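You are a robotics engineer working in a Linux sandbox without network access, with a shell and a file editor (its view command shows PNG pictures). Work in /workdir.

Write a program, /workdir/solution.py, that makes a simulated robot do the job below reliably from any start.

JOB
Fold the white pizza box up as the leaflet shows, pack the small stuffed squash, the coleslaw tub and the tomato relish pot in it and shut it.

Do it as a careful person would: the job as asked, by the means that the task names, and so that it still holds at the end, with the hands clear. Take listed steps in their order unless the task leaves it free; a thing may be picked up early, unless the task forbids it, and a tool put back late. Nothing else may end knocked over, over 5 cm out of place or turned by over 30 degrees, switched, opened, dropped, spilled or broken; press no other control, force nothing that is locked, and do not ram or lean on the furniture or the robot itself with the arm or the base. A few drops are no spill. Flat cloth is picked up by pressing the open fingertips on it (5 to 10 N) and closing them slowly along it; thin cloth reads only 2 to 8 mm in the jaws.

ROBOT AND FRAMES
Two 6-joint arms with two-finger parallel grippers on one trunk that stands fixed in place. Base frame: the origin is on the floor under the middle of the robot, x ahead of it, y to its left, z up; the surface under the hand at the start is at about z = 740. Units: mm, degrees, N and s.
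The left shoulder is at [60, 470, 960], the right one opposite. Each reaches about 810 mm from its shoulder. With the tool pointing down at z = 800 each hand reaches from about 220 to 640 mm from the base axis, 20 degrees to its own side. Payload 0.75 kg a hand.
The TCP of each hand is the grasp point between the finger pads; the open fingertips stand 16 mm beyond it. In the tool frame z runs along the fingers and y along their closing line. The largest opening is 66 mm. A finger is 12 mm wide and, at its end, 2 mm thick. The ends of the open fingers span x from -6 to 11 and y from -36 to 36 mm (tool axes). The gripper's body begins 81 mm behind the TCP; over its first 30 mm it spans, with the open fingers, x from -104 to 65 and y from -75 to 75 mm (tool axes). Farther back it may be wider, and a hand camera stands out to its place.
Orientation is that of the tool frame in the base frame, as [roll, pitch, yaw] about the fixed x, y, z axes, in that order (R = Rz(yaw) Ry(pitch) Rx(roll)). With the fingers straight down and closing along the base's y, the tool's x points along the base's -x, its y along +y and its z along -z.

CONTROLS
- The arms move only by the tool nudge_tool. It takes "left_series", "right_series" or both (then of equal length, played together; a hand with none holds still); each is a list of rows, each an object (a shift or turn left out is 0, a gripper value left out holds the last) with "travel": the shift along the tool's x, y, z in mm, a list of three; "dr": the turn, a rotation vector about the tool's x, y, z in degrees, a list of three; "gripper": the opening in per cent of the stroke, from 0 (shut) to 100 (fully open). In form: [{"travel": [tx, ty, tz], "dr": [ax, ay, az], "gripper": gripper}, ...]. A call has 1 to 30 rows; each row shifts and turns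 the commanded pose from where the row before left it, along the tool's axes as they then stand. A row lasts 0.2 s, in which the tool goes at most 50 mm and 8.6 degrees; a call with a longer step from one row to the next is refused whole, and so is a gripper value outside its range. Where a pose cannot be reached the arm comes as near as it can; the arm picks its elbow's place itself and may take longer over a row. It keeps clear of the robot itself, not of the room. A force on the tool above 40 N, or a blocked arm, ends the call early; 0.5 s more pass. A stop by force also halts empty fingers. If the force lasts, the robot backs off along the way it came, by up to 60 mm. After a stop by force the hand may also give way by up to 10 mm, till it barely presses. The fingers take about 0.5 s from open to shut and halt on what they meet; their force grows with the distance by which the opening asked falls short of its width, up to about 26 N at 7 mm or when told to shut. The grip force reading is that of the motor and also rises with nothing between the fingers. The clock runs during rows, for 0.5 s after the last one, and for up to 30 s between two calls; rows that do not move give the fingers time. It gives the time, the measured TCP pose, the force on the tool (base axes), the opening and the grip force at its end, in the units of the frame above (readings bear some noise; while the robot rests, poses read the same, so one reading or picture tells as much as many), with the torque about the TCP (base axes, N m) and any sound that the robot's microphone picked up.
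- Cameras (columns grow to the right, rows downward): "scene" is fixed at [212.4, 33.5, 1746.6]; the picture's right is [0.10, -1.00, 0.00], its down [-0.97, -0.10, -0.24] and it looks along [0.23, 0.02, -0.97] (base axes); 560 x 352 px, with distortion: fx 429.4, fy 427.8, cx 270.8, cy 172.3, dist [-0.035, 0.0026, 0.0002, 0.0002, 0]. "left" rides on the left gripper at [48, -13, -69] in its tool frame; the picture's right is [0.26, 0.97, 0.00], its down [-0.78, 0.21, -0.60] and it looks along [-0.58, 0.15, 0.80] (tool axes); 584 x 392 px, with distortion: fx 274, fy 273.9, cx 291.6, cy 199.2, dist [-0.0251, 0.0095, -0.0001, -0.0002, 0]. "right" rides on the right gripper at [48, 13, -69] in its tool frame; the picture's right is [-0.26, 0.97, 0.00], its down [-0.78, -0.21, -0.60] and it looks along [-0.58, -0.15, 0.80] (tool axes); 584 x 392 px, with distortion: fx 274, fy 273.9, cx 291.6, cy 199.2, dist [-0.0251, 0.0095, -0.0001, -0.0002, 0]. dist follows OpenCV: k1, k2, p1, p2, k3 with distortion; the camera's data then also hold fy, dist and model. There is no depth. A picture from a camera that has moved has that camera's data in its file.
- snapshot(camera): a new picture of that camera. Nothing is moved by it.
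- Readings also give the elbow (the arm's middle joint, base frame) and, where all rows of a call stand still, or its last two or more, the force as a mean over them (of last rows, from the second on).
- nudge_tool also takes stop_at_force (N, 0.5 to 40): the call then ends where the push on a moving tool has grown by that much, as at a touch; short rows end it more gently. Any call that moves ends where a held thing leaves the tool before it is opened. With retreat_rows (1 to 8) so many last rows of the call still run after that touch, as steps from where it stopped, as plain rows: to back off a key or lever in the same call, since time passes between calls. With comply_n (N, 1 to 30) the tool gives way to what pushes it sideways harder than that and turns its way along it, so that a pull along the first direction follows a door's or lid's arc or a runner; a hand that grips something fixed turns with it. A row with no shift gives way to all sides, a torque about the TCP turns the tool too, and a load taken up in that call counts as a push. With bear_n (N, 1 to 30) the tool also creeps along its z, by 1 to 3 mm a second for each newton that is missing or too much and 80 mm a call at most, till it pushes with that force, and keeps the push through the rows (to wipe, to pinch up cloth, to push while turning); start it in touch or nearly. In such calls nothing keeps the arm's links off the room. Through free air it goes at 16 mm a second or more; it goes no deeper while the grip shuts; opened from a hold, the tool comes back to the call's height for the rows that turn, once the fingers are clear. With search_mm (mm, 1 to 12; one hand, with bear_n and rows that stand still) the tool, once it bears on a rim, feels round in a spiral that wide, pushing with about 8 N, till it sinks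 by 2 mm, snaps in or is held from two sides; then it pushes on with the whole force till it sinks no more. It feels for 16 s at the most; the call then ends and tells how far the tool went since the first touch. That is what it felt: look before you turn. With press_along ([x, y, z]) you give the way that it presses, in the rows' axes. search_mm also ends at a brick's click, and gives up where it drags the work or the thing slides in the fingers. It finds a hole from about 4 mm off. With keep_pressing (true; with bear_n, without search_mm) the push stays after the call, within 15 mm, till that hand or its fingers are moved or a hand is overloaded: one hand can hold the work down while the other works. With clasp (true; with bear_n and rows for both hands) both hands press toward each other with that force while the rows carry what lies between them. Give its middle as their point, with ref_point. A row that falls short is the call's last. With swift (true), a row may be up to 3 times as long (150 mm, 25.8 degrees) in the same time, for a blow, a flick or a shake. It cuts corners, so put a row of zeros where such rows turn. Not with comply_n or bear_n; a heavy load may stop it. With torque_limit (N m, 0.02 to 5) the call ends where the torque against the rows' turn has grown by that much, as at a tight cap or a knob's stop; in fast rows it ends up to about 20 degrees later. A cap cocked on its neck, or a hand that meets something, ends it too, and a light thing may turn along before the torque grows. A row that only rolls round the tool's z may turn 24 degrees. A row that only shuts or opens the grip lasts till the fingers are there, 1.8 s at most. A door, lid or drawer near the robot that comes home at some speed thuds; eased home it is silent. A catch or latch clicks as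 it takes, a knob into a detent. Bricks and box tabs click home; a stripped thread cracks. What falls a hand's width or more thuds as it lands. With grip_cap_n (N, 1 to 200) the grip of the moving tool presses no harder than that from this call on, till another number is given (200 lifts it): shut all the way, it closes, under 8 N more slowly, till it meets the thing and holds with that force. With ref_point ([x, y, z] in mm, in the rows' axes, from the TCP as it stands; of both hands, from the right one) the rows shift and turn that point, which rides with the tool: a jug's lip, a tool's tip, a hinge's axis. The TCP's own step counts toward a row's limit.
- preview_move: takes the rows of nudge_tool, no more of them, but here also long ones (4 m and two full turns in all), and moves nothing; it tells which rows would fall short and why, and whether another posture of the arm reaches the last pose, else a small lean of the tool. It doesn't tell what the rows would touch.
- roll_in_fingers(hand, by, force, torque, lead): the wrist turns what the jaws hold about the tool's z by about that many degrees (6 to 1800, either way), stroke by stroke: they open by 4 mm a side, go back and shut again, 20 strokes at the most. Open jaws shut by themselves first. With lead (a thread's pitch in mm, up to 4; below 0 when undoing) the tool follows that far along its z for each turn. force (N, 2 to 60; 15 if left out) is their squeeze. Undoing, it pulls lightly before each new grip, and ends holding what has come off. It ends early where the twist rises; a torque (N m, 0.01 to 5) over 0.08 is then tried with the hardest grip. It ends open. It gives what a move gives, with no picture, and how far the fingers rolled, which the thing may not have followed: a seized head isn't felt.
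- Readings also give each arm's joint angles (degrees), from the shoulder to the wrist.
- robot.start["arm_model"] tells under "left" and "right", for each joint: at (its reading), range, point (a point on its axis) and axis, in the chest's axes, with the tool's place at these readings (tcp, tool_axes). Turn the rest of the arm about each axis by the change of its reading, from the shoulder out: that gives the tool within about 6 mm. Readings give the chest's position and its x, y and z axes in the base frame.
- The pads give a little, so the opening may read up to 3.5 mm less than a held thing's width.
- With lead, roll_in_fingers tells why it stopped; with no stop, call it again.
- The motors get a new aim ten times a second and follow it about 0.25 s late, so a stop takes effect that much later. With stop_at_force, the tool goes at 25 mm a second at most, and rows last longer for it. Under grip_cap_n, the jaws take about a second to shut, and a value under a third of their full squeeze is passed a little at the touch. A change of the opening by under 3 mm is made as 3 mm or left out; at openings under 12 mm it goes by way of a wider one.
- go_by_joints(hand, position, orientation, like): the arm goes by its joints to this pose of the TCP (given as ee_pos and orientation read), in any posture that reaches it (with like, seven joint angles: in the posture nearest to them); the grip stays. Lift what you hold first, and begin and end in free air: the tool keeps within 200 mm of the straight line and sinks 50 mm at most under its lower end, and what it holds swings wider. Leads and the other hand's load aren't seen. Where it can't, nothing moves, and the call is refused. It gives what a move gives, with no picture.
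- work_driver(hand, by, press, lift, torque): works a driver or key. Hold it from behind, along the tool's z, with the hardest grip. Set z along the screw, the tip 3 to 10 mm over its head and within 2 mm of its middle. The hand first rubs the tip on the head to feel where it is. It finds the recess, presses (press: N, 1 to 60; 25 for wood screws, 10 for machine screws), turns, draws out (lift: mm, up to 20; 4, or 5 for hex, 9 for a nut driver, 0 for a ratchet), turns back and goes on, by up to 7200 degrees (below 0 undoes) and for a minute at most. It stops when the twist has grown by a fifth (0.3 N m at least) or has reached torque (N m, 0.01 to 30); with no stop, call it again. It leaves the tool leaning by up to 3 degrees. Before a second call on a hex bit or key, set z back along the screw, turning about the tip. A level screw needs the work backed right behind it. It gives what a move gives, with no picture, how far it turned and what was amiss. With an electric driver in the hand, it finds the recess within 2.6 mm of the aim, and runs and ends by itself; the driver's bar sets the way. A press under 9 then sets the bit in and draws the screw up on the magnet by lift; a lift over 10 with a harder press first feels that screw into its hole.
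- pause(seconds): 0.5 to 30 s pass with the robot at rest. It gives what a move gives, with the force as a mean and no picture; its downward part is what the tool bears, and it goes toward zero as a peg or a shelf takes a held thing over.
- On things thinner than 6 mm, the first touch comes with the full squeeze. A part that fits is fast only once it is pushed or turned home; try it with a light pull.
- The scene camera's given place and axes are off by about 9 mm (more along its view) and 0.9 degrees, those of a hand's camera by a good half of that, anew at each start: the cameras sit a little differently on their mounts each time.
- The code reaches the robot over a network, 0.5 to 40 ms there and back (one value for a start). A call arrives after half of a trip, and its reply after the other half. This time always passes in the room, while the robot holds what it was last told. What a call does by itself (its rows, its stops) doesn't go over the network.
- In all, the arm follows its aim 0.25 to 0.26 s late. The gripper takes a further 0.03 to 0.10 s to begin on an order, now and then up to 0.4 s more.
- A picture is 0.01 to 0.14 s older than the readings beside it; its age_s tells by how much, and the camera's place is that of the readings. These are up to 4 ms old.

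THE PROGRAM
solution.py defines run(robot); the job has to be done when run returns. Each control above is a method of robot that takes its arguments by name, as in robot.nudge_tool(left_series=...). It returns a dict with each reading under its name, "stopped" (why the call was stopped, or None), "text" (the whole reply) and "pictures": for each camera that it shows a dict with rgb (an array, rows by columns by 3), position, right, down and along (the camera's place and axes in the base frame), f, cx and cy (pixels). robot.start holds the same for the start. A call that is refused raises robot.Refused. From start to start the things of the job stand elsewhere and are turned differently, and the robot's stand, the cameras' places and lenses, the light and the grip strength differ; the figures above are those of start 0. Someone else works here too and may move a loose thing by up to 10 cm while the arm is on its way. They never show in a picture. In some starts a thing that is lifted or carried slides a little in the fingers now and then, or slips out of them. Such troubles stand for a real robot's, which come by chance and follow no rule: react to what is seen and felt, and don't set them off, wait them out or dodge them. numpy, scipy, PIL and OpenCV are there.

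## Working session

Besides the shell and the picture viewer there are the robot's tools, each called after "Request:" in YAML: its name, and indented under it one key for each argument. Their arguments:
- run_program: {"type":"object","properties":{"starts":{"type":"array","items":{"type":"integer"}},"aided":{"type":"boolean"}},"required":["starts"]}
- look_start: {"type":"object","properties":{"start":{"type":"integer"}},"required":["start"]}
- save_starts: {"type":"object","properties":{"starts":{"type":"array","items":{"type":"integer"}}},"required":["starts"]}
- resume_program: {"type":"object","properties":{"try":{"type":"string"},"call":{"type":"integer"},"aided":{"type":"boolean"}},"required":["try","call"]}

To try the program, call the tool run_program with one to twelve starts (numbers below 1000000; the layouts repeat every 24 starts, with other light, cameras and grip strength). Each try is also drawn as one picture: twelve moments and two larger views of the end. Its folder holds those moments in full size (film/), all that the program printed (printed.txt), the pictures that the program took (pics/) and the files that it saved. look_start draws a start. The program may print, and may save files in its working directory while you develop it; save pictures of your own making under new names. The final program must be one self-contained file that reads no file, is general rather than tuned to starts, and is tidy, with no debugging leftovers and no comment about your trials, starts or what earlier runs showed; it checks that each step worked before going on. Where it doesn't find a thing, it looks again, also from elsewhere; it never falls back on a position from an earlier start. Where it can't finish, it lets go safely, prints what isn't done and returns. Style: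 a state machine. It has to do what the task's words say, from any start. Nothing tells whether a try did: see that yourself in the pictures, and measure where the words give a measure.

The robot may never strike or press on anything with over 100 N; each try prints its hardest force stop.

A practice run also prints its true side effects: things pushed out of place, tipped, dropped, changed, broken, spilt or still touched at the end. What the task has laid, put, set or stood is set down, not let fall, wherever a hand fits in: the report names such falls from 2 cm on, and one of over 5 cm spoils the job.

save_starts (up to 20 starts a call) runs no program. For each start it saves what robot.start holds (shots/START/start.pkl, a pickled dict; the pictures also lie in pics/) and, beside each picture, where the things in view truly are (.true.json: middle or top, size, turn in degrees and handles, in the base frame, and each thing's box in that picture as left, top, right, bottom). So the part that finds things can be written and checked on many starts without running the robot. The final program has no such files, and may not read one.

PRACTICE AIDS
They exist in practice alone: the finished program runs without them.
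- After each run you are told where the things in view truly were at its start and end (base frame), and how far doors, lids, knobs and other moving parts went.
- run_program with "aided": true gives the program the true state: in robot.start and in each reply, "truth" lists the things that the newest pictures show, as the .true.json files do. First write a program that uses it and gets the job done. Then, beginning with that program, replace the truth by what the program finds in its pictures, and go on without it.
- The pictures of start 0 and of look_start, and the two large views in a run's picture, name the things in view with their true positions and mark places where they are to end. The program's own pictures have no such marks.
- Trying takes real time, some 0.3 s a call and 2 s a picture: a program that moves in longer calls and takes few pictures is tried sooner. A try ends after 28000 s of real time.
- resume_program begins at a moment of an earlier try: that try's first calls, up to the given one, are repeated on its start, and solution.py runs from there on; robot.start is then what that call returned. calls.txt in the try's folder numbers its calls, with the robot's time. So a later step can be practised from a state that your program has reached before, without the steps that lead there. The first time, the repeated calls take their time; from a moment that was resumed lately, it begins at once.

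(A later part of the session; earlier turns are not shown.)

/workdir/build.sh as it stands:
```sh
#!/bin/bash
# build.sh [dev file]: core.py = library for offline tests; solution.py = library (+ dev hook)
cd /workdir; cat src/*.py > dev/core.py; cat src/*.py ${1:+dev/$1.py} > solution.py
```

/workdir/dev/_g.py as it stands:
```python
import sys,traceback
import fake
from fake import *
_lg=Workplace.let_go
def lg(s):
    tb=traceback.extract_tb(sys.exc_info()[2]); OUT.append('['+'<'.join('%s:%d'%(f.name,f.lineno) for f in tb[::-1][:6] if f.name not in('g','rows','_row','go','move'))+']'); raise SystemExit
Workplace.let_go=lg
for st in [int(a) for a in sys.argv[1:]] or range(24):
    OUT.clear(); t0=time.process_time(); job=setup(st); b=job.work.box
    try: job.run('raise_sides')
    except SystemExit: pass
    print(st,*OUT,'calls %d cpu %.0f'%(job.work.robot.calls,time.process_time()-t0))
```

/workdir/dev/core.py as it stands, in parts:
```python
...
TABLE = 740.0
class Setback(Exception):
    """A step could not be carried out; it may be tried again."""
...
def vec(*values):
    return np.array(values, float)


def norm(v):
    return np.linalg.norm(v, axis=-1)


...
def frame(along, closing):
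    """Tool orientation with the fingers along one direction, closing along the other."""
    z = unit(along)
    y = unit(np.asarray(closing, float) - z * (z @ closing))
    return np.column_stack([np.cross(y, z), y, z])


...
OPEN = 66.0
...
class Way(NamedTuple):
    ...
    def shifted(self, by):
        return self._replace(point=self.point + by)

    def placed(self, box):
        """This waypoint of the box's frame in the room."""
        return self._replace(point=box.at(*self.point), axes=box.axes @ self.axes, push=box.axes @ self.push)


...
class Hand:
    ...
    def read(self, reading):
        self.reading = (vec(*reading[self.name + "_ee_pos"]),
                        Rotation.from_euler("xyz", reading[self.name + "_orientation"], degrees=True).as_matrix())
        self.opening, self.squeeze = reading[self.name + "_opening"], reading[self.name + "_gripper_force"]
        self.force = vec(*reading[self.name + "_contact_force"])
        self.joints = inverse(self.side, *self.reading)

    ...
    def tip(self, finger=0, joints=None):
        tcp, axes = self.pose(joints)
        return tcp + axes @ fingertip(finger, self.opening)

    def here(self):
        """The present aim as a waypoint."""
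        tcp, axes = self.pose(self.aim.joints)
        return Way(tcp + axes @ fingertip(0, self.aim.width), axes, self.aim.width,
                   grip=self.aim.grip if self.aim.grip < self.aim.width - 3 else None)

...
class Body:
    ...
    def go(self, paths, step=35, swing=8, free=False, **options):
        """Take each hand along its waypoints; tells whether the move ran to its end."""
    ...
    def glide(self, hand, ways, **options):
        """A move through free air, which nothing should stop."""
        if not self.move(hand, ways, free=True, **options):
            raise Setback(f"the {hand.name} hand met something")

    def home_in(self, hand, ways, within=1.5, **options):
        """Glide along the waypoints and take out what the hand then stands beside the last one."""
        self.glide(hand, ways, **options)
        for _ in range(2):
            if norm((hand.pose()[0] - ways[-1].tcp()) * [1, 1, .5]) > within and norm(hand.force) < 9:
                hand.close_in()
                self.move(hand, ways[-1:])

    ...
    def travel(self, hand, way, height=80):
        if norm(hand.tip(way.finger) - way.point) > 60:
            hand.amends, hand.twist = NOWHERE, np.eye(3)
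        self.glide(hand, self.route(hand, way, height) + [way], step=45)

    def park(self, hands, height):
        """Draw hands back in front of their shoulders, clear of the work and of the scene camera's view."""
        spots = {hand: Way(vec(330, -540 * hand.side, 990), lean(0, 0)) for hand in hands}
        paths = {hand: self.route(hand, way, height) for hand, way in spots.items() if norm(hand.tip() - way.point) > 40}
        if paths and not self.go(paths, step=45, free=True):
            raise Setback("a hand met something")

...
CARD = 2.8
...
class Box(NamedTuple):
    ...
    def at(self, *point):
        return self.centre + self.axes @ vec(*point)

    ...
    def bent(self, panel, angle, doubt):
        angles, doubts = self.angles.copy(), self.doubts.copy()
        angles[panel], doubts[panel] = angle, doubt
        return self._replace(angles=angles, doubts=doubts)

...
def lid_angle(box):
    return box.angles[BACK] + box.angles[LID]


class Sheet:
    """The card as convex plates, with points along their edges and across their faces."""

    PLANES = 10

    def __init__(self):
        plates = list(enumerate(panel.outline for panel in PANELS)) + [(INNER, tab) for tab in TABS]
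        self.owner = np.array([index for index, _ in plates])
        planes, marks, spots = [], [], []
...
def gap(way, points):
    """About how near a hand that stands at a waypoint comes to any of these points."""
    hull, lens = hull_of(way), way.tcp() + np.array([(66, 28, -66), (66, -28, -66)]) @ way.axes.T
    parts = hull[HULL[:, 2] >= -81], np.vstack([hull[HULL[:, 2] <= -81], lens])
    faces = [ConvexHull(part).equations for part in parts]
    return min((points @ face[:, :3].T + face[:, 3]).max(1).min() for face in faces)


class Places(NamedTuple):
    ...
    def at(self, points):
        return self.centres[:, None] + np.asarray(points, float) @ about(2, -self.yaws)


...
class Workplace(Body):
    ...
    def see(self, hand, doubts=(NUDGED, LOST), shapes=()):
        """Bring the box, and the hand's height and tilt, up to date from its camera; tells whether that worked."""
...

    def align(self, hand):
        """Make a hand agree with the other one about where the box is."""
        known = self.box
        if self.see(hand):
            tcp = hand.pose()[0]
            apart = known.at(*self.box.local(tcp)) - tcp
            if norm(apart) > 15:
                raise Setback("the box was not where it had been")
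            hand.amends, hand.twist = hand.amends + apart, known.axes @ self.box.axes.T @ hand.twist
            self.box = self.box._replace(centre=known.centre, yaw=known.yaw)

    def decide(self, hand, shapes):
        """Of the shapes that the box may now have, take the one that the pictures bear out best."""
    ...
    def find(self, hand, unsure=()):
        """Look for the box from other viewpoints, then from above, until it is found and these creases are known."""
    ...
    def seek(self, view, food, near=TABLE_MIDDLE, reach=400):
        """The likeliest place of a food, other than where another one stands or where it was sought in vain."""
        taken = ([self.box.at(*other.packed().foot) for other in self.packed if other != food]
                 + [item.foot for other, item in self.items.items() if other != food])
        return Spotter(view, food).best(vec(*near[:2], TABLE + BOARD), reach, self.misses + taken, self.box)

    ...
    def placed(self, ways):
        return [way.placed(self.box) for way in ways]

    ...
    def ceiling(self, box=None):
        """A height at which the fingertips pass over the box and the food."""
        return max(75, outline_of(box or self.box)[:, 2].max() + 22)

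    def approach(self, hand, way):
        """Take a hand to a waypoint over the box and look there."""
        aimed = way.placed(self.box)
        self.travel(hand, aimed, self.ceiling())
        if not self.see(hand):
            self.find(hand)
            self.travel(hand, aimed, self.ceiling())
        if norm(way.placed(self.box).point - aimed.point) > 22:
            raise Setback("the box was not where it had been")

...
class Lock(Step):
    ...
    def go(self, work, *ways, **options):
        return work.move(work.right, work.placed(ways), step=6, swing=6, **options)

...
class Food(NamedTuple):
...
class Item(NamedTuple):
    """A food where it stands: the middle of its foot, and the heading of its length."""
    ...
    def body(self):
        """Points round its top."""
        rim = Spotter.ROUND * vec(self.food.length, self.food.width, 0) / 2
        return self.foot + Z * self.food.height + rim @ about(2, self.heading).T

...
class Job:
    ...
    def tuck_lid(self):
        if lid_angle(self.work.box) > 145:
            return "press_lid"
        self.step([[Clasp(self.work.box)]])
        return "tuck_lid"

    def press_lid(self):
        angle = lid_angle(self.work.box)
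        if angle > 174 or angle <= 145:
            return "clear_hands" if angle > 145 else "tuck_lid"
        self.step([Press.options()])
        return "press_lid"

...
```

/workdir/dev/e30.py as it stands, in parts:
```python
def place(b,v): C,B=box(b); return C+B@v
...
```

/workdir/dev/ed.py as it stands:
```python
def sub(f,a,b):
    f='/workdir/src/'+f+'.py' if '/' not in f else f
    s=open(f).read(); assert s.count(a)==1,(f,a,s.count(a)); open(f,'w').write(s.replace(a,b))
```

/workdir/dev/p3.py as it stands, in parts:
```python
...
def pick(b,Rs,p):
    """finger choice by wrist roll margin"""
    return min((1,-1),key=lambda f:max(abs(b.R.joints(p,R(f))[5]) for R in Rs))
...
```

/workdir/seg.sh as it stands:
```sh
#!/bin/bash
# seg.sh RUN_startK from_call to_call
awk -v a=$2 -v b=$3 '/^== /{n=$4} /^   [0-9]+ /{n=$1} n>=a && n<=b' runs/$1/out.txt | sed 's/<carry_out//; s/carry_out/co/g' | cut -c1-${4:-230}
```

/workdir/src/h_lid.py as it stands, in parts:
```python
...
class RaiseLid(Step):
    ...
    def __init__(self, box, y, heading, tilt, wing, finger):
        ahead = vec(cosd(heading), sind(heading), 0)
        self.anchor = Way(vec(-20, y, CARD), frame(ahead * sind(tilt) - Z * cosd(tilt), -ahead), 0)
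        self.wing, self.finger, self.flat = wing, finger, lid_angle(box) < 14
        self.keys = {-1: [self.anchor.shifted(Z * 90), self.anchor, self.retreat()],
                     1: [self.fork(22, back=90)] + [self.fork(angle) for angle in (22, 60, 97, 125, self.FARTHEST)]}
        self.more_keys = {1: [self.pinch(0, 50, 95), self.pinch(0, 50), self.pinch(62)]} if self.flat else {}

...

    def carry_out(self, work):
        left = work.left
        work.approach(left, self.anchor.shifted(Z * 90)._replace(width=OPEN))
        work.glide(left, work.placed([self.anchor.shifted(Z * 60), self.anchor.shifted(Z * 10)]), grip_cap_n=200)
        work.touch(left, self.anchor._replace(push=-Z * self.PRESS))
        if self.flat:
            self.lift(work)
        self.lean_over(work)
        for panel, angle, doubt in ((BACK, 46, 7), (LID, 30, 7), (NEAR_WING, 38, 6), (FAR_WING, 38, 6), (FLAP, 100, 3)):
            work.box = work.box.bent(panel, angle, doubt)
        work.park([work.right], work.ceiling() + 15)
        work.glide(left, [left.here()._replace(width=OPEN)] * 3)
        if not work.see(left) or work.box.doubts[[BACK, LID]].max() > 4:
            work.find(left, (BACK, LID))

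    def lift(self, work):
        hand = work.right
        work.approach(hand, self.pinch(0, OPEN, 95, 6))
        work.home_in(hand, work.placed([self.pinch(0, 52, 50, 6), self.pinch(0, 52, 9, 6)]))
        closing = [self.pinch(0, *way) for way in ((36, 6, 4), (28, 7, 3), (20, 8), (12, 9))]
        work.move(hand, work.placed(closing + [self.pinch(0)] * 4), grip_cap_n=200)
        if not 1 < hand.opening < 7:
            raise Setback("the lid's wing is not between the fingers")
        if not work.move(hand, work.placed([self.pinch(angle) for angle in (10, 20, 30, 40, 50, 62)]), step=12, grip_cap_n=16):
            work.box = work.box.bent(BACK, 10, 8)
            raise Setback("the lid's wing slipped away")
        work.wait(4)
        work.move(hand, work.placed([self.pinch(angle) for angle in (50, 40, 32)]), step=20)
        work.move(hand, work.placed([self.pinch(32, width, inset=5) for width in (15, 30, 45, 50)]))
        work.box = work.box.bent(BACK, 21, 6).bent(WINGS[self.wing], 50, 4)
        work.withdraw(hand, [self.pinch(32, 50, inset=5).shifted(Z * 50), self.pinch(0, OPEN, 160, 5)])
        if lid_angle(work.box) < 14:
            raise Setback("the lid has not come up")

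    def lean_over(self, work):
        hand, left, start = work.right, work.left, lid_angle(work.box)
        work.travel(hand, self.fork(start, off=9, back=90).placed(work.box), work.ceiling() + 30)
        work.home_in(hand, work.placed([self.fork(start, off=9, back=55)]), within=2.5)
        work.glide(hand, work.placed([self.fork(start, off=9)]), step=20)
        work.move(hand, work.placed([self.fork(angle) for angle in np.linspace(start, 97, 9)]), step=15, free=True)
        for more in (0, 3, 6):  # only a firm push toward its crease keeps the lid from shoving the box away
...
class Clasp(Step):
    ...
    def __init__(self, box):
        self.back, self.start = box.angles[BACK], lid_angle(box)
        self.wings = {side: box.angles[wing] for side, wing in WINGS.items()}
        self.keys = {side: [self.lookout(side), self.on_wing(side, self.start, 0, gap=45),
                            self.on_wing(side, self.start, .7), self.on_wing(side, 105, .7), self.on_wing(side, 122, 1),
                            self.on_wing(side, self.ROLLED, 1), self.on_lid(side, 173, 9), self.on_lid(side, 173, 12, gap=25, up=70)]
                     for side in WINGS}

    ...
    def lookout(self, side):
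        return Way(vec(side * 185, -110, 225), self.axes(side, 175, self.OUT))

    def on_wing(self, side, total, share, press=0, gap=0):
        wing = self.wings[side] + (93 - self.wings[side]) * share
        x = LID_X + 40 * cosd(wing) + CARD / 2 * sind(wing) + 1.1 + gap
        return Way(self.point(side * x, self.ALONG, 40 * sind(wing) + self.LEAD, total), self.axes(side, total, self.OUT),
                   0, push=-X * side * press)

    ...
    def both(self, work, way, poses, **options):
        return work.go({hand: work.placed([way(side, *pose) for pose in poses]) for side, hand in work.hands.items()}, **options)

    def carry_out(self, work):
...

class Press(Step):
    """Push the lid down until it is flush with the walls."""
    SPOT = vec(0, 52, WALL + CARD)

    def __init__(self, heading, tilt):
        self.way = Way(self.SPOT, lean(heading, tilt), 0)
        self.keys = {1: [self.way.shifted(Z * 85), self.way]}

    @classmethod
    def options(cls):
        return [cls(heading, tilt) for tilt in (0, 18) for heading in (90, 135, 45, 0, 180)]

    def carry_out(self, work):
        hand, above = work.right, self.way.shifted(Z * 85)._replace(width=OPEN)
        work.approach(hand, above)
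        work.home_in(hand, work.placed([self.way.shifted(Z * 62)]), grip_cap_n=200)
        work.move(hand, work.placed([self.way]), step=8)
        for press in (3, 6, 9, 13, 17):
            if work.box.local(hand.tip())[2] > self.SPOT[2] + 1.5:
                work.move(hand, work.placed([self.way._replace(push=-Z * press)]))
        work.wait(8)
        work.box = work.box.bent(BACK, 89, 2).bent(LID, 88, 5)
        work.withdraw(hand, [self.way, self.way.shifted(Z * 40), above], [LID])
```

```bash
cd /workdir/dev; cat > _f.py <<'EOF'
from ed import sub
s=open('/workdir/src/h_lid.py').read()
a=s.index('    def carry_out(self, work):\n        work.approach(work.right, self.lookout(1))'); b=s.index('\n\nclass Press')
s=s[:a]+'''    def carry_out(self, work):
        self.look(work)
        if lid_tucked(work.box):
            return
        self.__init__(work.box)
        for side, hand in work.hands.items():
            work.home_in(hand, work.placed([self.on_wing(side, self.start, 0, gap=gap) for gap in (45, 12)]), grip_cap_n=200)
        if self.lay_in(work):
            self.bring_down(work)
        self.leave(work)
        box = work.box.bent(NEAR_WING, 52, 6).bent(FAR_WING, 52, 6)
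        tucked = box.bent(BACK, 87, 3).bent(LID, 77, 6).bent(NEAR_WING, 89, 2).bent(FAR_WING, 89, 2)
        work.decide(work.right, [tucked, box.bent(BACK, 50, 6).bent(LID, 35, 6), box])
        if not lid_tucked(work.box):
            raise Setback("the lid would not come down")

    def look(self, work):
        """The lid and its wings have gone on springing back since they were last seen."""
        box = work.box
        shapes = [box.bent(BACK, back, 3.2).bent(LID, lid, 4).bent(NEAR_WING, wing, doubt).bent(FAR_WING, wing, doubt)
                  for back, lid, wing, doubt in ((46, 29, 42, 2.5), (46, 23, 49, 2.5), (*box.angles[[BACK, LID]], 45, 5))]
        work.approach(work.right, self.lookout(1), [box, *shapes])
        work.travel(work.left, self.lookout(-1).placed(work.box), work.ceiling())
        work.align(work.left, [work.box, work.box.bent(NEAR_WING, 45, 6)])

    def lay_in(self, work):
        """Bend the wings in and take the lid over the box by them; tells whether they are still between the fingers."""
        laying = [(self.start, share, press) for share, press in ((0, 0), (.15, 0), (.3, 1), (.45, 2), (.6, 3), (.7, 4))]
        rising = [(total, .7, 5) for total in np.linspace(self.start, max(self.start, 110), 6)[1:]]
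        tucking = [[pose] * 2 for pose in ((114, .8, 6), (118, .9, 7), (122, 1, 8), (127, 1, 8), (132, 1, 8))]
        if not all(self.both(work, self.on_wing, poses) for poses in (laying, rising, *tucking)):
            return False
        sunk = sum(side * (hand.here().tcp() - hand.pose()[0]) for side, hand in work.hands.items())
        return sunk @ work.box.axes @ X < 17

    def bring_down(self, work):
        lowering = [(self.on_wing, (total, 1, 8)) for total in (137, 142, self.ROLLED)]
        rolling = [(self.on_lid, (self.ROLLED + k, out, 8)) for k, out in enumerate((21, 15, 9))]
        for way, pose in lowering + rolling + [(self.on_lid, (total, 9, 8)) for total in (154, 159, 164, 169, 173)]:
            if not self.both(work, way, [pose] * 2):
                return

    @staticmethod
    def leave(work):
        """Draw the shut fingers outward and up, then open the right hand for a look."""
        work.go({hand: [hand.here().shifted(work.box.axes @ vec(side * out, 0, up)) for out, up in ((0, 0), (15, 2), (25, 70))]
                 for side, hand in work.hands.items()})
        work.park([work.left], work.ceiling() * (work.left.tip()[2] > TABLE + 130) + 90 * 0)
        work.glide(work.right, [work.right.here().shifted(Z * 40)._replace(width=OPEN)])
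'''+s[b:]
s=s.replace("work.park([work.left], work.ceiling() * (work.left.tip()[2] > TABLE + 130) + 90 * 0)","work.park([work.left], work.ceiling())")
open('/workdir/src/h_lid.py','w').write(s)
sub('c_card','''class Sheet:''','''def lid_tucked(box):
    return lid_angle(box) > 145


class Sheet:''')
sub('j_main','''        if lid_angle(self.work.box) > 145:
            return "press_lid"''','''        if lid_tucked(self.work.box):
            return "press_lid"''')
sub('j_main','''        angle = lid_angle(self.work.box)
        if angle > 174 or angle <= 145:
            return "clear_hands" if angle > 145 else "tuck_lid"
''','''        if not lid_tucked(self.work.box):
            return "tuck_lid"
        if lid_angle(self.work.box) > 174:
            return "clear_hands"
''')
sub('f_work','''    def align(self, hand):''','''    def align(self, hand, shapes):''')
sub('f_work','''        if self.see(hand):
            tcp = hand.pose()[0]''','''        if self.see(hand, shapes=shapes):
            tcp = hand.pose()[0]''')
sub('f_work','''    def approach(self, hand, way):''','''    def approach(self, hand, way, shapes=()):''')
sub('f_work','''        if not self.see(hand):
            self.find(hand)
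            self.travel(hand, aimed''','''        if not self.see(hand, shapes=shapes):
            self.find(hand)
            self.travel(hand, aimed''')
EOF
python3 _f.py; cd ..; ./build.sh; grep -n "def outline_of" -A12 src/*.py; grep -n "def gap" -B1 -A14 src/*.py; sed -n 30,123p src/e_room.py
```

```text
src/e_room.py:5:def outline_of(box, every=9):
src/e_room.py-6-    """Points along the panels' edges, in the box's own frame."""
src/e_room.py-7-    origins, axes = box._replace(centre=NOWHERE, yaw=0).frames()
src/e_room.py-8-    panel = SHEET.panel[::every]
src/e_room.py-9-    return origins[panel] + np.einsum("nij,nj->ni", axes[panel], SHEET.points[::every])
src/e_room.py-10-
src/e_room.py-11-
src/e_room.py-12-def hull_of(way):
src/e_room.py-13-    """Points on the outside of a hand that stands at a waypoint."""
src/e_room.py-14-    narrowing = np.sign(HULL[:, 1]) * (HULL[:, 2] > -60) * (OPEN - way.width) / 2
src/e_room.py-15-    return way.tcp() + (HULL - np.outer(narrowing, Y)) @ way.axes.T
src/e_room.py-16-
src/e_room.py-17-
src/e_room.py-17-
src/e_room.py:18:def gap(way, points):
src/e_room.py-19-    """About how near a hand that stands at a waypoint comes to any of these points."""
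src/e_room.py-20-    hull, lens = hull_of(way), way.tcp() + np.array([(66, 28, -66), (66, -28, -66)]) @ way.axes.T
src/e_room.py-21-    parts = hull[HULL[:, 2] >= -81], np.vstack([hull[HULL[:, 2] <= -81], lens])
src/e_room.py-22-    faces = [ConvexHull(part).equations for part in parts]
src/e_room.py-23-    return min((points @ face[:, :3].T + face[:, 3]).max(1).min() for face in faces)
src/e_room.py-24-
src/e_room.py-25-
src/e_room.py-26-class Places(NamedTuple):
src/e_room.py-27-    """Many places for the box at once."""
src/e_room.py-28-    centres: np.ndarray
src/e_room.py-29-    yaws: np.ndarray
src/e_room.py-30-
src/e_room.py-31-    @classmethod
src/e_room.py-32-    def of(cls, *boxes):

    @classmethod
    def of(cls, *boxes):
        return cls(np.array([box.centre for box in boxes]), vec(*(box.yaw for box in boxes)))

    @classmethod
    def around(cls, box, turned):
        """A grid of places on the table, the first of which is the box's own."""
        def line(own, pitch, low, high):
            return [*np.arange(own, max(high, own + 1), pitch), *np.arange(own - pitch, low, -pitch)]

        x, y, yaw = np.array(list(itertools.product(line(box.centre[0], 12, 295, 545), line(box.centre[1], 20, -440, 55),
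                                                    line(box.yaw, 10, -105, 45) if turned else [box.yaw]))).T
        return cls(np.column_stack([x, y, np.full(len(x), TABLE)]), yaw)

    def some(self, which):
        return Places(self.centres[which], self.yaws[which])

    def neighbours(self):
        """The pairs of places that lie next to each other, and how far apart they are."""
        spots = np.column_stack([self.centres[:, :2], self.yaws])
        a, b = cKDTree(spots / (12, 20, 10)).query_pairs(1.8, output_type="ndarray").T
        return a, b, norm((spots[a] - spots[b]) * (1, 1, 3))

    def at(self, points):
        return self.centres[:, None] + np.asarray(points, float) @ about(2, -self.yaws)


class Room:
    """A map of the table top: its near edge, the tall leaflet, and all else that is not bare."""

    CELL = 4
    CORNER = vec(0, -1100)
    SHAPE = 260, 460

    def __init__(self, box, views):
        cells = self.CORNER + self.CELL * np.moveaxis(np.indices(self.SHAPE), 0, -1)
        cells = np.dstack([cells, np.full(self.SHAPE, TABLE)])
        bare, white, card = np.zeros((3, *self.SHAPE), "u1")
        for panel in PANELS:
            corners = np.array([box.at(*corner, 0)[:2] for corner in panel.outline])
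            cv2.fillConvexPoly(card, np.int32((corners - self.CORNER) / self.CELL + .5)[:, ::-1], 1)
        for view in views:
            pixels, steep = view.pixels(cells), unit(view.eye - cells)[..., 2] > .35
            green = cv2.erode((view.green > .55).astype("f4") * (1 - view.hidden), np.ones((3, 3), "u1"))
            bright = (view.channels[0] < -np.log(110) / .3) * (1 - view.hidden)
            bare |= steep & (view.sample(green, pixels) > .5)
            white |= steep & (view.sample(bright, pixels) > .5)
        self.edge = self.CORNER[0] + self.CELL * np.argmax(bare.sum(1) > 25)
        clear = bare | self._morph(card, cv2.MORPH_DILATE, 20) | (cells[..., 0] < self.edge + 8)
        things = self._morph(1 - self._morph(clear, cv2.MORPH_CLOSE, 28), cv2.MORPH_CLOSE, 20)
        white = self._morph(self._morph(white & things, cv2.MORPH_CLOSE, 12), cv2.MORPH_OPEN, 76)
        count, labels = cv2.connectedComponents(white)
        tall = np.zeros(self.SHAPE, "u1")
        if count > 1:
            sheet = cv2.findNonZero((labels == 1 + np.bincount(labels.ravel())[1:].argmax()).astype("u1"))
            tall = things & self._morph(cv2.fillConvexPoly(tall, cv2.convexHull(sheet), 1), cv2.MORPH_DILATE, 76)
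        self.tall, self.low = self._distance(tall), self._distance(things & (1 - tall))

    def _morph(self, mask, operation, size):
        return cv2.morphologyEx(mask, operation, cv2.getStructuringElement(cv2.MORPH_ELLIPSE, (size // self.CELL,) * 2))

    def _distance(self, mask):
        """Distance from the marked cells, below zero among them."""
        outside, inside = (np.minimum(cv2.distanceTransform(m, cv2.DIST_L2, 5), 200) for m in (1 - mask, mask))
        return self.CELL * (outside - inside)

    def clearance(self, points, low=True):
        """How far points are from the robot's platform, from the leaflet, which leans back, and from low things."""
        row, column = (np.clip(((points[..., k] - self.CORNER[k]) / self.CELL + .5).astype("i4"), 0, self.SHAPE[k] - 1)
                       for k in (0, 1))
        height = points[..., 2] - TABLE
        room = np.minimum(off_platform(points) + 6, self.tall[row, column] + .3 * height)
        return np.minimum(room, np.maximum(self.low[row, column], 2 * (height - 50)) + 10) if low else room

    def leeway(self, hand, ways, places, low=True):
        """For each place of the box, the mm that a hand has to spare along these waypoints of the box's frame."""
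        spare = hand.spare(places.at([way.tcp() for way in ways]),
                           about(2, places.yaws)[:, None] @ np.array([way.axes for way in ways]))
        for way in ways:
            spare = np.minimum(spare, self.clearance(places.at(hull_of(way)), low).min(1) + 8)
        return spare

    def footing(self, points, places):
        """For each place of the box, how far from the table's near edge these points of its frame lie."""
        return places.at(points)[..., 0].min(1) - self.edge

    def berth(self, box, places, drift=0):
        """For each place, the mm that the box has to spare after a drift toward its back.

        Its flaps may overhang the table's near edge.
        """
        floor = [(x * SIDE_X, y * WALL_Y - drift, 0) for x in (-1, 1) for y in (-1, 1)]
        return np.minimum(self.clearance(places.at(outline_of(box) - Y * drift)).min(1) + 5, self.footing(floor, places) + 40)
```

```bash
cd /workdir; grep -n "packed" src/*.py dev/hook.py dev/all.sh | cut -c1-170; cat dev/all.sh; ls dev/*.py | tr '\n' ' '
```

```text
src/f_work.py:79:        self.items, self.packed, self.misses = {}, {}, []  # foods on the table, where packed ones stood, false sightings
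src/f_work.py:184:        taken = ([self.box.at(*other.packed().foot) for other in self.packed if other != food]
src/f_work.py:205:        """From above, a food that shows better elsewhere than in its place is not packed after all."""
src/f_work.py:208:        for food in list(self.packed):
src/f_work.py:209:            item, in_place = self.seek(view, food), self.seek(view, food, self.box.at(*food.packed().foot), 24)
src/f_work.py:211:                del self.packed[food]
src/i_pack.py:17:    def packed(self):
src/i_pack.py:198:    """Move a food that no hand can pack from where it stands to where the packed ones stood."""
src/i_pack.py:202:        astray = work.packed and norm((np.mean(list(work.packed.values()), 0) - item.foot)[:2]) > 40
src/i_pack.py:210:        shift = (np.mean(list(work.packed.values()), 0) - self.item.foot) * [1, 1, 0]
src/i_pack.py:227:        self.keys = {pick.side: [self.place.way(item.food.packed(), up=up) for up in (self.CARRY, 0)]}
src/i_pack.py:231:        obstacles = np.vstack([outline_of(work.box, 1), *(food.packed().body() for food in work.packed)])
src/i_pack.py:236:                if min(gap(place.way(item.food.packed(), *off), obstacles) for off in ((0, 0), (0, 30), (30, cls.CARRY))) > 6:
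src/i_pack.py:252:        start, end = self.item.seated(TABLE + CARD), box.at(*self.item.food.packed().foot)
src/i_pack.py:265:        there = self.place.way(food.packed()).placed(work.box)
src/i_pack.py:268:        work.packed[food] = work.items.pop(food).foot
src/i_pack.py:269:        work.glide(hand, work.placed([self.place.way(food.packed(), *off) for off in ((0, 30), (30, self.CARRY))]), step=20)
src/j_main.py:92:        left = [food for food in FOODS if food not in work.packed]
src/j_main.py:95:            return "tuck_lid" if len(work.packed) == len(FOODS) else "pack"
src/j_main.py:124:        print("The box is folded, packed and shut.")
cd /workdir; ./build.sh; cd dev; export OMP_NUM_THREADS=1 OPENBLAS_NUM_THREADS=1
python3 _g.py 0 1 2 3 4 5 6 7 8 9 10 11 > /tmp/a.txt 2>&1 & python3 _g.py 12 13 14 15 16 17 18 19 20 21 22 23 > /tmp/b.txt 2>&1; wait; cat /tmp/a.txt /tmp/b.txt | sed 's/FRONT FRONT/FRONT/'
dev/_f.py dev/_g.py dev/_h.py dev/_i.py dev/_k.py dev/_k2.py dev/_t.py dev/cb.py dev/cl.py dev/cl2.py dev/core.py dev/dry.py dev/e1.py dev/e10.py dev/e11.py dev/e12.py dev/e13.py dev/e14.py dev/e15.py dev/e16.py dev/e17.py dev/e18.py dev/e19.py dev/e2.py dev/e20.py dev/e21.py dev/e22.py dev/e23.py dev/e24.py dev/e25.py dev/e26.py dev/e27.py dev/e28.py dev/e29.py dev/e3.py dev/e30.py dev/e31.py dev/e32.py dev/e33.py dev/e34.py dev/e35.py dev/e36.py dev/e37.py dev/e38.py dev/e39.py dev/e4.py dev/e40.py dev/e41.py dev/e42.py dev/e43.py dev/e44.py dev/e45.py dev/e46.py dev/e47.py dev/e5.py dev/e6.py dev/e7.py dev/e8.py dev/e9.py dev/ed.py dev/fa.py dev/fake.py dev/fing.py dev/fing2.py dev/flat.py dev/fr.py dev/fs.py dev/g1.py dev/g2.py dev/g3.py dev/hook.py dev/ik.py dev/kfit.py dev/kfit2.py dev/kfit3.py dev/kin.py dev/lag.py dev/ld.py dev/lib0.py dev/lib1.py dev/lib2.py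 dev/lib4.py dev/lib5.py dev/lk.py dev/p3.py dev/p4.py dev/p5.py dev/p6.py dev/p7.py dev/p8.py dev/p9.py dev/q2.py dev/rect.py dev/refine.py dev/rm.py dev/sh.py dev/sp.py dev/sp2.py dev/sq.py dev/sq2.py dev/stiff.py dev/t1.py dev/t2.py dev/t3.py dev/t4.py dev/t5.py dev/t6.py dev/tab.py dev/tf.py dev/tf2.py dev/x1.py dev/x_seat.py 
```

```bash
cd /workdir; cat dev/_g.py; cat dev/dry.py | head -70
```

```text
import sys,traceback
import fake
from fake import *
_lg=Workplace.let_go
def lg(s):
    tb=traceback.extract_tb(sys.exc_info()[2]); OUT.append('['+'<'.join('%s:%d'%(f.name,f.lineno) for f in tb[::-1][:6] if f.name not in('g','rows','_row','go','move'))+']'); raise SystemExit
Workplace.let_go=lg
for st in [int(a) for a in sys.argv[1:]] or range(24):
    OUT.clear(); t0=time.process_time(); job=setup(st); b=job.work.box
    try: job.run('raise_sides')
    except SystemExit: pass
    print(st,*OUT,'calls %d cpu %.0f'%(job.work.robot.calls,time.process_time()-t0))
import sys,pickle,json,numpy as np,os
sys.path.insert(0,'/workdir'); os.chdir('/tmp'); open('out.txt','w')
import solution as S
class Fake:
    def __init__(s,c):
        s.start=pickle.load(open('/workdir/shots/12/start.pkl','rb')); s.rd=dict(s.start); s.t=0
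        s.rd['truth']=s.start['truth']=[{'name':'white pizza box','centre':[c[0],c[1],741],'yaw':c[2]+180,'tilt':0}]; s.rd['text']=''; s.rd['stopped']=None; s.Q=[]
    def nudge_tool(s,**k):
        for h in('left','right'):
            for r in k.get(h+'_series',[]):
                R=S.rpy(s.rd[h+'_orientation']); assert np.linalg.norm(r['travel'])<50 and np.linalg.norm(r.get('dr',[0]))<8.6,r
                p=s.rd[h+'_ee_pos']+R@r['travel']; R=R@S.rv(r.get('dr',[0,0,0])); s.rd[h+'_ee_pos']=p; s.rd[h+'_orientation']=S.Rot.from_matrix(R).as_euler('xyz',degrees=True); s.t+=.2; s.Q.append(S.ik(h,p,R))
        s.t+=.5; return s.rd
    def snapshot(s,camera): return {'pictures':{camera:None}}
    def pause(s,seconds): s.t+=seconds; return s.rd
S.SOFT*=0
f=Fake([float(x) for x in sys.argv[1:4]]); S.run(f); Q=np.array(f.Q)
print('t',f.t,'qmin',Q.min(0),'qmax',Q.max(0),'maxstep',np.abs(np.diff(Q,axis=0)).max(0)); os.system('grep -B1 LIMIT out.txt | cut -c1-150')
```

```bash
cd /workdir/dev; cat > _f.py <<'EOF'
from ed import sub
sub('f_work','''        self.items, self.packed, self.misses = {}, {}, []  # foods on the table, where packed ones stood, false sightings
''','''        self.items, self.packed = {}, {}  # foods on the table, and in the box and its frame
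        self.vacated, self.misses = [], []  # where packed foods stood, and false sightings
''')
sub('f_work','''[self.box.at(*other.packed().foot) for other in self.packed if other != food]''','''[self.box.at(*item.foot) for other, item in self.packed.items() if other != food]''')
sub('f_work','''        for food in list(self.packed):
            item, in_place = self.seek(view, food), self.seek(view, food, self.box.at(*food.packed().foot), 24)''','''        for food, packed in list(self.packed.items()):
            item, in_place = self.seek(view, food), self.seek(view, food, self.box.at(*packed.foot), 24)''')
sub('i_pack','''    spot: tuple  # its place in the box
''','''    spots: tuple  # its place in the box, and the one that it takes if the other round food is at the back
''')
sub('i_pack','''    def packed(self):
        """The food in its place, in the box's frame."""
        return Item(self, vec(*self.spot, CARD), 90)


FOODS = [Food("relish pot", 42, 42, 30, (42, -42), .73), Food("coleslaw tub", 56, 56, 38, (42, 24), .73),
         Food("squash", 55, 123, 37, (-44, -7), .62)]''','''    def beside(self, packed):
        """The food in its place beside those that are packed, in the box's frame."""
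        second = any(not item.food.oblong and item.foot[1] < 0 for item in packed.values())
        return Item(self, vec(*self.spots[-second], CARD), 90)


FOODS = [Food("relish pot", 42, 42, 30, ((42, -42), (42, 34)), .73), Food("coleslaw tub", 56, 56, 38, ((42, -36), (42, 24)), .73),
         Food("squash", 55, 123, 37, ((-44, -7),), .62)]''')
sub('i_pack','''        astray = work.packed and norm((np.mean(list(work.packed.values()), 0) - item.foot)[:2]) > 40''','''        astray = work.vacated and norm((np.mean(work.vacated, 0) - item.foot)[:2]) > 40''')
sub('i_pack','''(np.mean(list(work.packed.values()), 0) - self.item.foot)''','''(np.mean(work.vacated, 0) - self.item.foot)''')
sub('i_pack','''    def __init__(self, item, pick, heading, room):
        super().__init__(item, pick)
        self.place, self.room = pick._replace(heading=heading), room
        self.keys = {pick.side: [self.place.way(item.food.packed(), up=up) for up in (self.CARRY, 0)]}
''','''    def __init__(self, item, pick, packed, place, room):
        super().__init__(item, pick)
        self.packed, self.place, self.room = packed, place, room
        self.keys = {pick.side: [place.way(packed, up=up) for up in (self.CARRY, 0)]}
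''')
sub('i_pack','''*(food.packed().body() for food in work.packed)])
        options = []''','''*(other.body() for other in work.packed.values())])
        packed, options = item.food.beside(work.packed), []''')
sub('i_pack','''                if min(gap(place.way(item.food.packed(), *off), obstacles) for off in ((0, 0), (0, 30), (30, cls.CARRY))) > 6:
                    options.append(cls(item, pick, heading, room))''','''                ways = [place.way(packed, *off) for off in ((0, 0), (0, 30), (30, cls.CARRY))]
                if min(gap(way, obstacles) for way in ways) > cls.least_gap(work) + 1:
                    options.append(cls(item, pick, packed, place, room))''')
sub('i_pack','''                if room > 5 and gap(ways[1], others) > 5:''','''                if room > 5 and gap(ways[1], others) > cls.least_gap(work):''')
sub('i_pack','''    @classmethod
    def grips(cls, work, item):''','''    @staticmethod
    def least_gap(work):
        """The gap to keep between the hand and other things; it is given up if there is no way otherwise."""
        return np.clip(8 - 3 * work.setbacks, -4, 5)

    @classmethod
    def grips(cls, work, item):''')
sub('i_pack','''box.at(*self.item.food.packed().foot)''','''box.at(*self.packed.foot)''')
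sub('i_pack','''self.place.way(food.packed()).placed(work.box)''','''self.place.way(self.packed).placed(work.box)''')
sub('i_pack','''        work.packed[food] = work.items.pop(food).foot
        work.glide(hand, work.placed([self.place.way(food.packed(), *off)''','''        work.packed[food] = self.packed
        work.vacated.append(work.items.pop(food).foot)
        work.glide(hand, work.placed([self.place.way(self.packed, *off)''')
sub('h_lid','''        work.approach(work.right, self.lookout(1), [box, *shapes])''','''        work.approach(work.right, self.lookout(1), [box, *shapes, self.tucked(box)])''')
sub('h_lid','''        tucked = box.bent(BACK, 87, 3).bent(LID, 77, 6).bent(NEAR_WING, 89, 2).bent(FAR_WING, 89, 2)
        work.decide(work.right, [tucked, box''','''        work.decide(work.right, [self.tucked(box), box''')
sub('h_lid','''    def look(self, work):''','''    @staticmethod
    def tucked(box):
        return box.bent(BACK, 87, 3).bent(LID, 77, 6).bent(NEAR_WING, 89, 2).bent(FAR_WING, 89, 2)

    def look(self, work):''')
EOF
python3 _f.py; cd ..; ./build.sh; ./seg.sh 101_start8 600 660 200 | head -30; cat dev/fake.py
```

```text
   600 lean_over:1903 r e [-3.0 0.0 -2.0] tip [-4.8 -71.8 159.8] F [-2.5 -1.0 12.6] op 48.0/6 l=11 fl=127 box 334,-140 1
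   601 lean_over:1906 l e [-0.8 0.7 1.0] tip [-32.9 178.2 138.8] F [1.3 -2.9 -1.8] op 0.0/23 box 334,-140 1
   602 lean_over:1908 r e [4.9 1.3 7.0] tip [-2.2 10.1 111.2] F [-4.5 -3.6 4.5] op 49.9/0 bw=91 l=56 nw=32 fwg=32 fl=108 box 339,-133 0
   604 lean_over:1910 r e [-1.9 -0.4 -4.1] tip [-3.8 -228.4 165.9] F [-0.4 0.4 -3.5] op 66.0/0 bw=48 l=31 nw=42 fwg=42 fl=103 box 338,-119 0
   605 park:436 r e [-3.3 -2.4 -0.3] tip [-10.8 -423.5 249.6] F [0.4 0.7 -1.3] op 66.0/0 box 338,-119 0
   606 co:1873<step l e [-1.3 2.0 3.4] tip [-40.5 157.9 141.2] F [-0.7 -0.8 -0.5] op 66.0/0 box 338,-119 0
  LOOK 130 left 47 0.69 blur 2.6 moved [7.0 19.6] -1.3 err [0.9 1.3] -0.1 rise 1.5 [-0.3 -0.2] bw 48(48)~1.6 l 33(31)~2.1 nw 38(42)~6.0 fwg 40(42)~3.9 1.3s
== raise_lid call 607 t 975 cpu 48 angles ns=91 fs=89 nfe=89 ffe=89 nbe=97 fbe=96 fw=88 wt=82 iw=96 bw=48 l=33 nw=38 fwg=40 fl=100
== pack call 607 t 975 cpu 48 angles ns=91 fs=89 nfe=89 ffe=89 nbe=97 fbe=96 fw=88 wt=82 iw=96 bw=48 l=33 nw=38 fwg=40 fl=100
   608 park:436<find_food l e [-1.4 -0.2 -2.5] tip [-9.2 658.6 247.4] F [3.1 0.9 0.6] op 66.0/0 box 338,-119 0
  SPOT 131 scene relish pot 1.00 [249.5 152.0 750.0] 0 level 750.0 err [0.5 0.0] 5
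  SPOT 131 scene coleslaw tub 1.00 [326.0 145.5 750.0] 0 level 750.0 err [0.0 -0.5] 5
  SPOT 131 scene squash 0.81 [442.0 134.5 750.0] 174 level 750.0 err [-4.0 -2.5] -2
 NOSTEP Pack
 STEP Pack {'pick': Grip(side=-1, heading=np.float64(-5.657750562170804), tilt=27, roll=0), 'place': Grip(side=-1, heading=-90, tilt=27, roll=0)} margin 40 at [338.9 -117.7] -0 cpu 0.0
   610 travel:430<aim l e [-0.7 -4.2 1.0] tip [-46.4 263.5 72.4] F [0.8 -0.9 2.3] op 66.0/0 box 338,-119 0
  SPOT 132 left coleslaw tub 0.91 [330.1 147.6 748.9] 0 level 750.0 err [4.1 1.6] 5
   612 home_in:408<take l e [2.2 -1.6 2.8] tip [-18.0 266.2 61.5] F [-1.8 3.4 0.9] op 66.0/0 box 338,-119 0
   613 home_in:412<take l e [-1.5 -0.4 -1.0] tip [-21.7 267.4 57.7] F [0.2 -0.8 1.9] op 66.0/0 box 338,-119 0
   614 home_in:412<take l e [-0.2 -0.2 -1.2] tip [-20.6 267.6 57.4] F [-1.5 3.5 1.5] op 66.0/0 box 338,-119 0
   615 take:2184 l e [-1.2 -2.1 -1.1] tip [-5.2 264.1 25.5] F [-1.4 2.2 0.9] op 66.0/0 box 338,-119 0
   616 take:2185 l e [1.0 -1.6 -0.9] tip [-3.0 264.6 25.7] F [-1.3 2.3 1.4] op 51.9/8 box 338,-119 0
   617 carry:2191 l e [0.2 2.3 -2.5] tip [15.6 170.0 78.9] F [-2.8 2.6 0.2] op 51.9/8 tub 347,54,822 t0 B[9.0 173.0] box 338,-119 0
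  LOOK 133 scene 82 0.79 blur 2.3 moved [-3.8 -0.9] 0.3 err [-2.9 0.4] 0.2 rise -1.4 [-0.1 -0.3] nw 41(42)~2.8 fwg 43(42)~2.3 0.5s
   619 carry:2191 l e [-0.9 0.3 -2.8] tip [42.0 21.8 30.5] F [0.2 -0.5 0.3] op 51.9/9 tub 379,-90,772 t1 B[41.0 29.0] box 338,-119 0
   620 carry:2191<set_down l e [0.3 0.6 0.1] tip [43.2 22.0 20.4] F [-0.8 0.5 0.7] op 51.9/8 tub 380,-90,762 t0 B[42.0 29.0] box 338,-119 0
   621 set_down:2198 l e [1.0 -0.7 0.4] tip [43.9 20.6 20.8] F [1.5 -1.5 1.0] op 66.0/0 box 338,-119 0
   622 co:2273<pack l e [-0.8 0.6 -5.3] tip [42.1 35.6 102.8] F [4.5 -7.8 -1.9] op 66.0/0 box 338,-119 0
== pack call 622 t 1006 cpu 54 angles ns=91 fs=89 nfe=89 ffe=89 nbe=97 fbe=96 fw=88 wt=82 iw=96 bw=48 l=33 nw=38 fwg=40 fl=100
   623 park:436<enlist l e [-1.7 -2.9 -2.7] tip [-9.5 655.9 247.3] F [3.2 0.9 0.4] op 66.0/0 box 338,-119 0
# planner dry run with a perfect robot: fake.py [-v] starts...
from core import *
import core,pickle,sys,time,glob,json
np.set_printoptions(precision=0,suppress=True,linewidth=200)
class Robot:
    class Refused(Exception): pass
    def __init__(s,st):
        s.start=pickle.load(open(f'../shots/{st}/start.pkl','rb')); s.t=0; s.calls=0
        s.p={h:[vec(*s.start[h+'_ee_pos']),Rotation.from_euler('xyz',s.start[h+'_orientation'],degrees=True).as_matrix(),66.] for h in('left','right')}
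    def reply(s):
        r=dict(text='',stopped=None); s.calls+=1
        for h,(p,R,w) in s.p.items(): r.update({h+'_ee_pos':p,h+'_orientation':Rotation.from_matrix(R).as_euler('xyz',degrees=True),h+'_opening':w,h+'_gripper_force':8,h+'_contact_force':[0,0,0]})
        return r
    def pause(s,seconds): s.t+=seconds; return s.reply()
    def nudge_tool(s,**k):
        for h in s.p:
            for row in k.get(h+'_series',[]):
                p,R,w=s.p[h]; s.p[h]=[p+R@row['travel'],R@turn(row.get('dr',[0,0,0])),max(row['gripper']*.66,3) if 'gripper' in row else w]
        s.t+=.5+.2*max(len(v) for n,v in k.items() if n.endswith('series')); return s.reply()
core.COMPLIANCE[:]=0; core.BACKLASH[:]=1e-6
def see(s,hand,doubts=None): s.box=s.box._replace(doubts=np.full(15,1.)); s.robot.t+=1; return True
Workplace.see=see
def expect(s,panel,angle,beside=()):
    b=s.box; a=b.angles[panel]
    if panel in(1,2):
        angle=min(angle,83); b=b.moved(b.axes@X*(4 if panel==1 else -7))
    if panel==7: angle=min(angle,48); b=b.moved(b.axes@Y*-5)
    s.box=b.bent(panel,angle,1)
Workplace.expect=expect
core.Stroke.rock=lambda s,w:-2.4
_l=Lock.carry_out
def lock(s,w):
    _l(s,w)
Lock.carry_out=lock
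Workplace.align=lambda s,h:None
Workplace.moved_meanwhile=lambda s:False
Workplace.check_packing=lambda s:None
_pu=Lock.push_up
Lock.push_up=lambda s,w:(_pu(s,w),True)[1]
_ro=Lock.roll_over
Lock.roll_over=lambda s,w:(_ro(s,w),True)[1]
_fe=Lock.free_ears
Lock.free_ears=lambda s,w:(_fe(s,w),True)[1]
def decide(s,h,sh): s.box=sh[0]._replace(doubts=np.full(15,1.))
Workplace.decide=decide
def calibrate(s,h):
    n=len(list(s.viewpoints(h))); h.calibrated=True
    if n<5: OUT.append('views%d'%n)
Workplace.calibrate=calibrate
def find_food(s,foods):
    s.park(s.hands.values(),s.ceiling())
    for f in foods: s.items[f]=s.true[f]
Workplace.find_food=find_food
Workplace.spot=lambda s,h,i:s.items[i.food]
def take(s,w,h):
    w.glide(h,[s.pick.way(s.item)]); OUT.append('%s%s%d/%d'%(s.item.food.name[:2]+'F'*isinstance(s,Fetch),h.name[0].upper(),s.pick.tilt,s.pick.roll)); return 50
Pick.take=take
Pick.carry=lambda s,w,h,ways,**k:w.move(h,ways)
_seat=Lock.seat
def seat(s,w): _seat(s,w); return True
Lock.seat=seat
core.print=lambda *a:OUT.append('"%s"'%a[0][-34:]) if 'shut.' not in a[0] and not (OUT and OUT[-1][1:-1]==a[0][-34:]) else 0
V='-v' in sys.argv; OUT=[]
_c=Workplace.choose
def choose(s,t,l=()):
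    st=_c(s,t,l)
    if not st: return st
    m=st.margin(s,Places.of(s.box))[0]; n=type(st).__name__[:4]+str(getattr(st,'crease',[''])[0])
    if V: print('   ',n,'%.0f'%m,s.box.centre[:2],round(s.box.yaw))
    if m<25: OUT.append('%s!%.0f'%(n,m))
    return st
Workplace.choose=choose
for c in(Drag,Slide):
    def wrap_(f):
        def g(s,w,p): OUT.append('>'+'L'*(s.side<0)+'%.0f,%.0f,%.0f'%(*p[-1].centre[:2],p[-1].yaw)); return f(s,w,p)
        return g
    c.carry=wrap_(c.carry)
for n,f in list(vars(Job).items()):
    if callable(f) and f.__code__.co_argcount==1 and n[0]!='_' and n!='locked':
        def w_(f,n):
            def g(s):
                if getattr(s,'now',0)!=n: s.now=n; OUT.append(n.split('_')[-1][:5].upper())
                return f(s)
            return g
        setattr(Job,n,w_(f,n))
def setup(st):
    job=Job(Robot(st)); w=job.work; T=json.load(open(f'../shots/{st}/pics/000_scene.true.json'))['things']; b=T[0]; w.box=Box(vec(*b['centre'][:2],740),wrap(b['yaw']-180)); job.T=T
    f=sorted(sum((glob.glob(f'../runs/*_start{st+24*k}/room.pkl') for k in range(1)),[]))
    if f: w.room=Room.__new__(Room); vars(w.room).update(pickle.load(open(f[-1],'rb')))
    else:
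        from t4 import room_for
        w.room=Room(w.box,[room_for(st)[2]])
    w.true={}
    for g in glob.glob(f'../shots/{st}/pics/*.true.json'):
        for t in json.load(open(g))['things']:
            for f in FOODS:
                if f.name in t['name']: w.true[f]=Item(f,vec(*t['centre'][:2],750),t['yaw']+90)
    w.park(w.hands.values(),80); return job
if __name__=='__main__':
  for st in [int(a) for a in sys.argv[1:] if a!='-v'] or range(24):
    OUT.clear(); t0=time.process_time(); job=setup(st); b=job.work.box; job.run('raise_sides'); print(st,b.centre[:2],round(b.yaw),*OUT,'t=%.0f calls %d cpu %.1f'%(job.work.robot.t,job.work.robot.calls,time.process_time()-t0))
```

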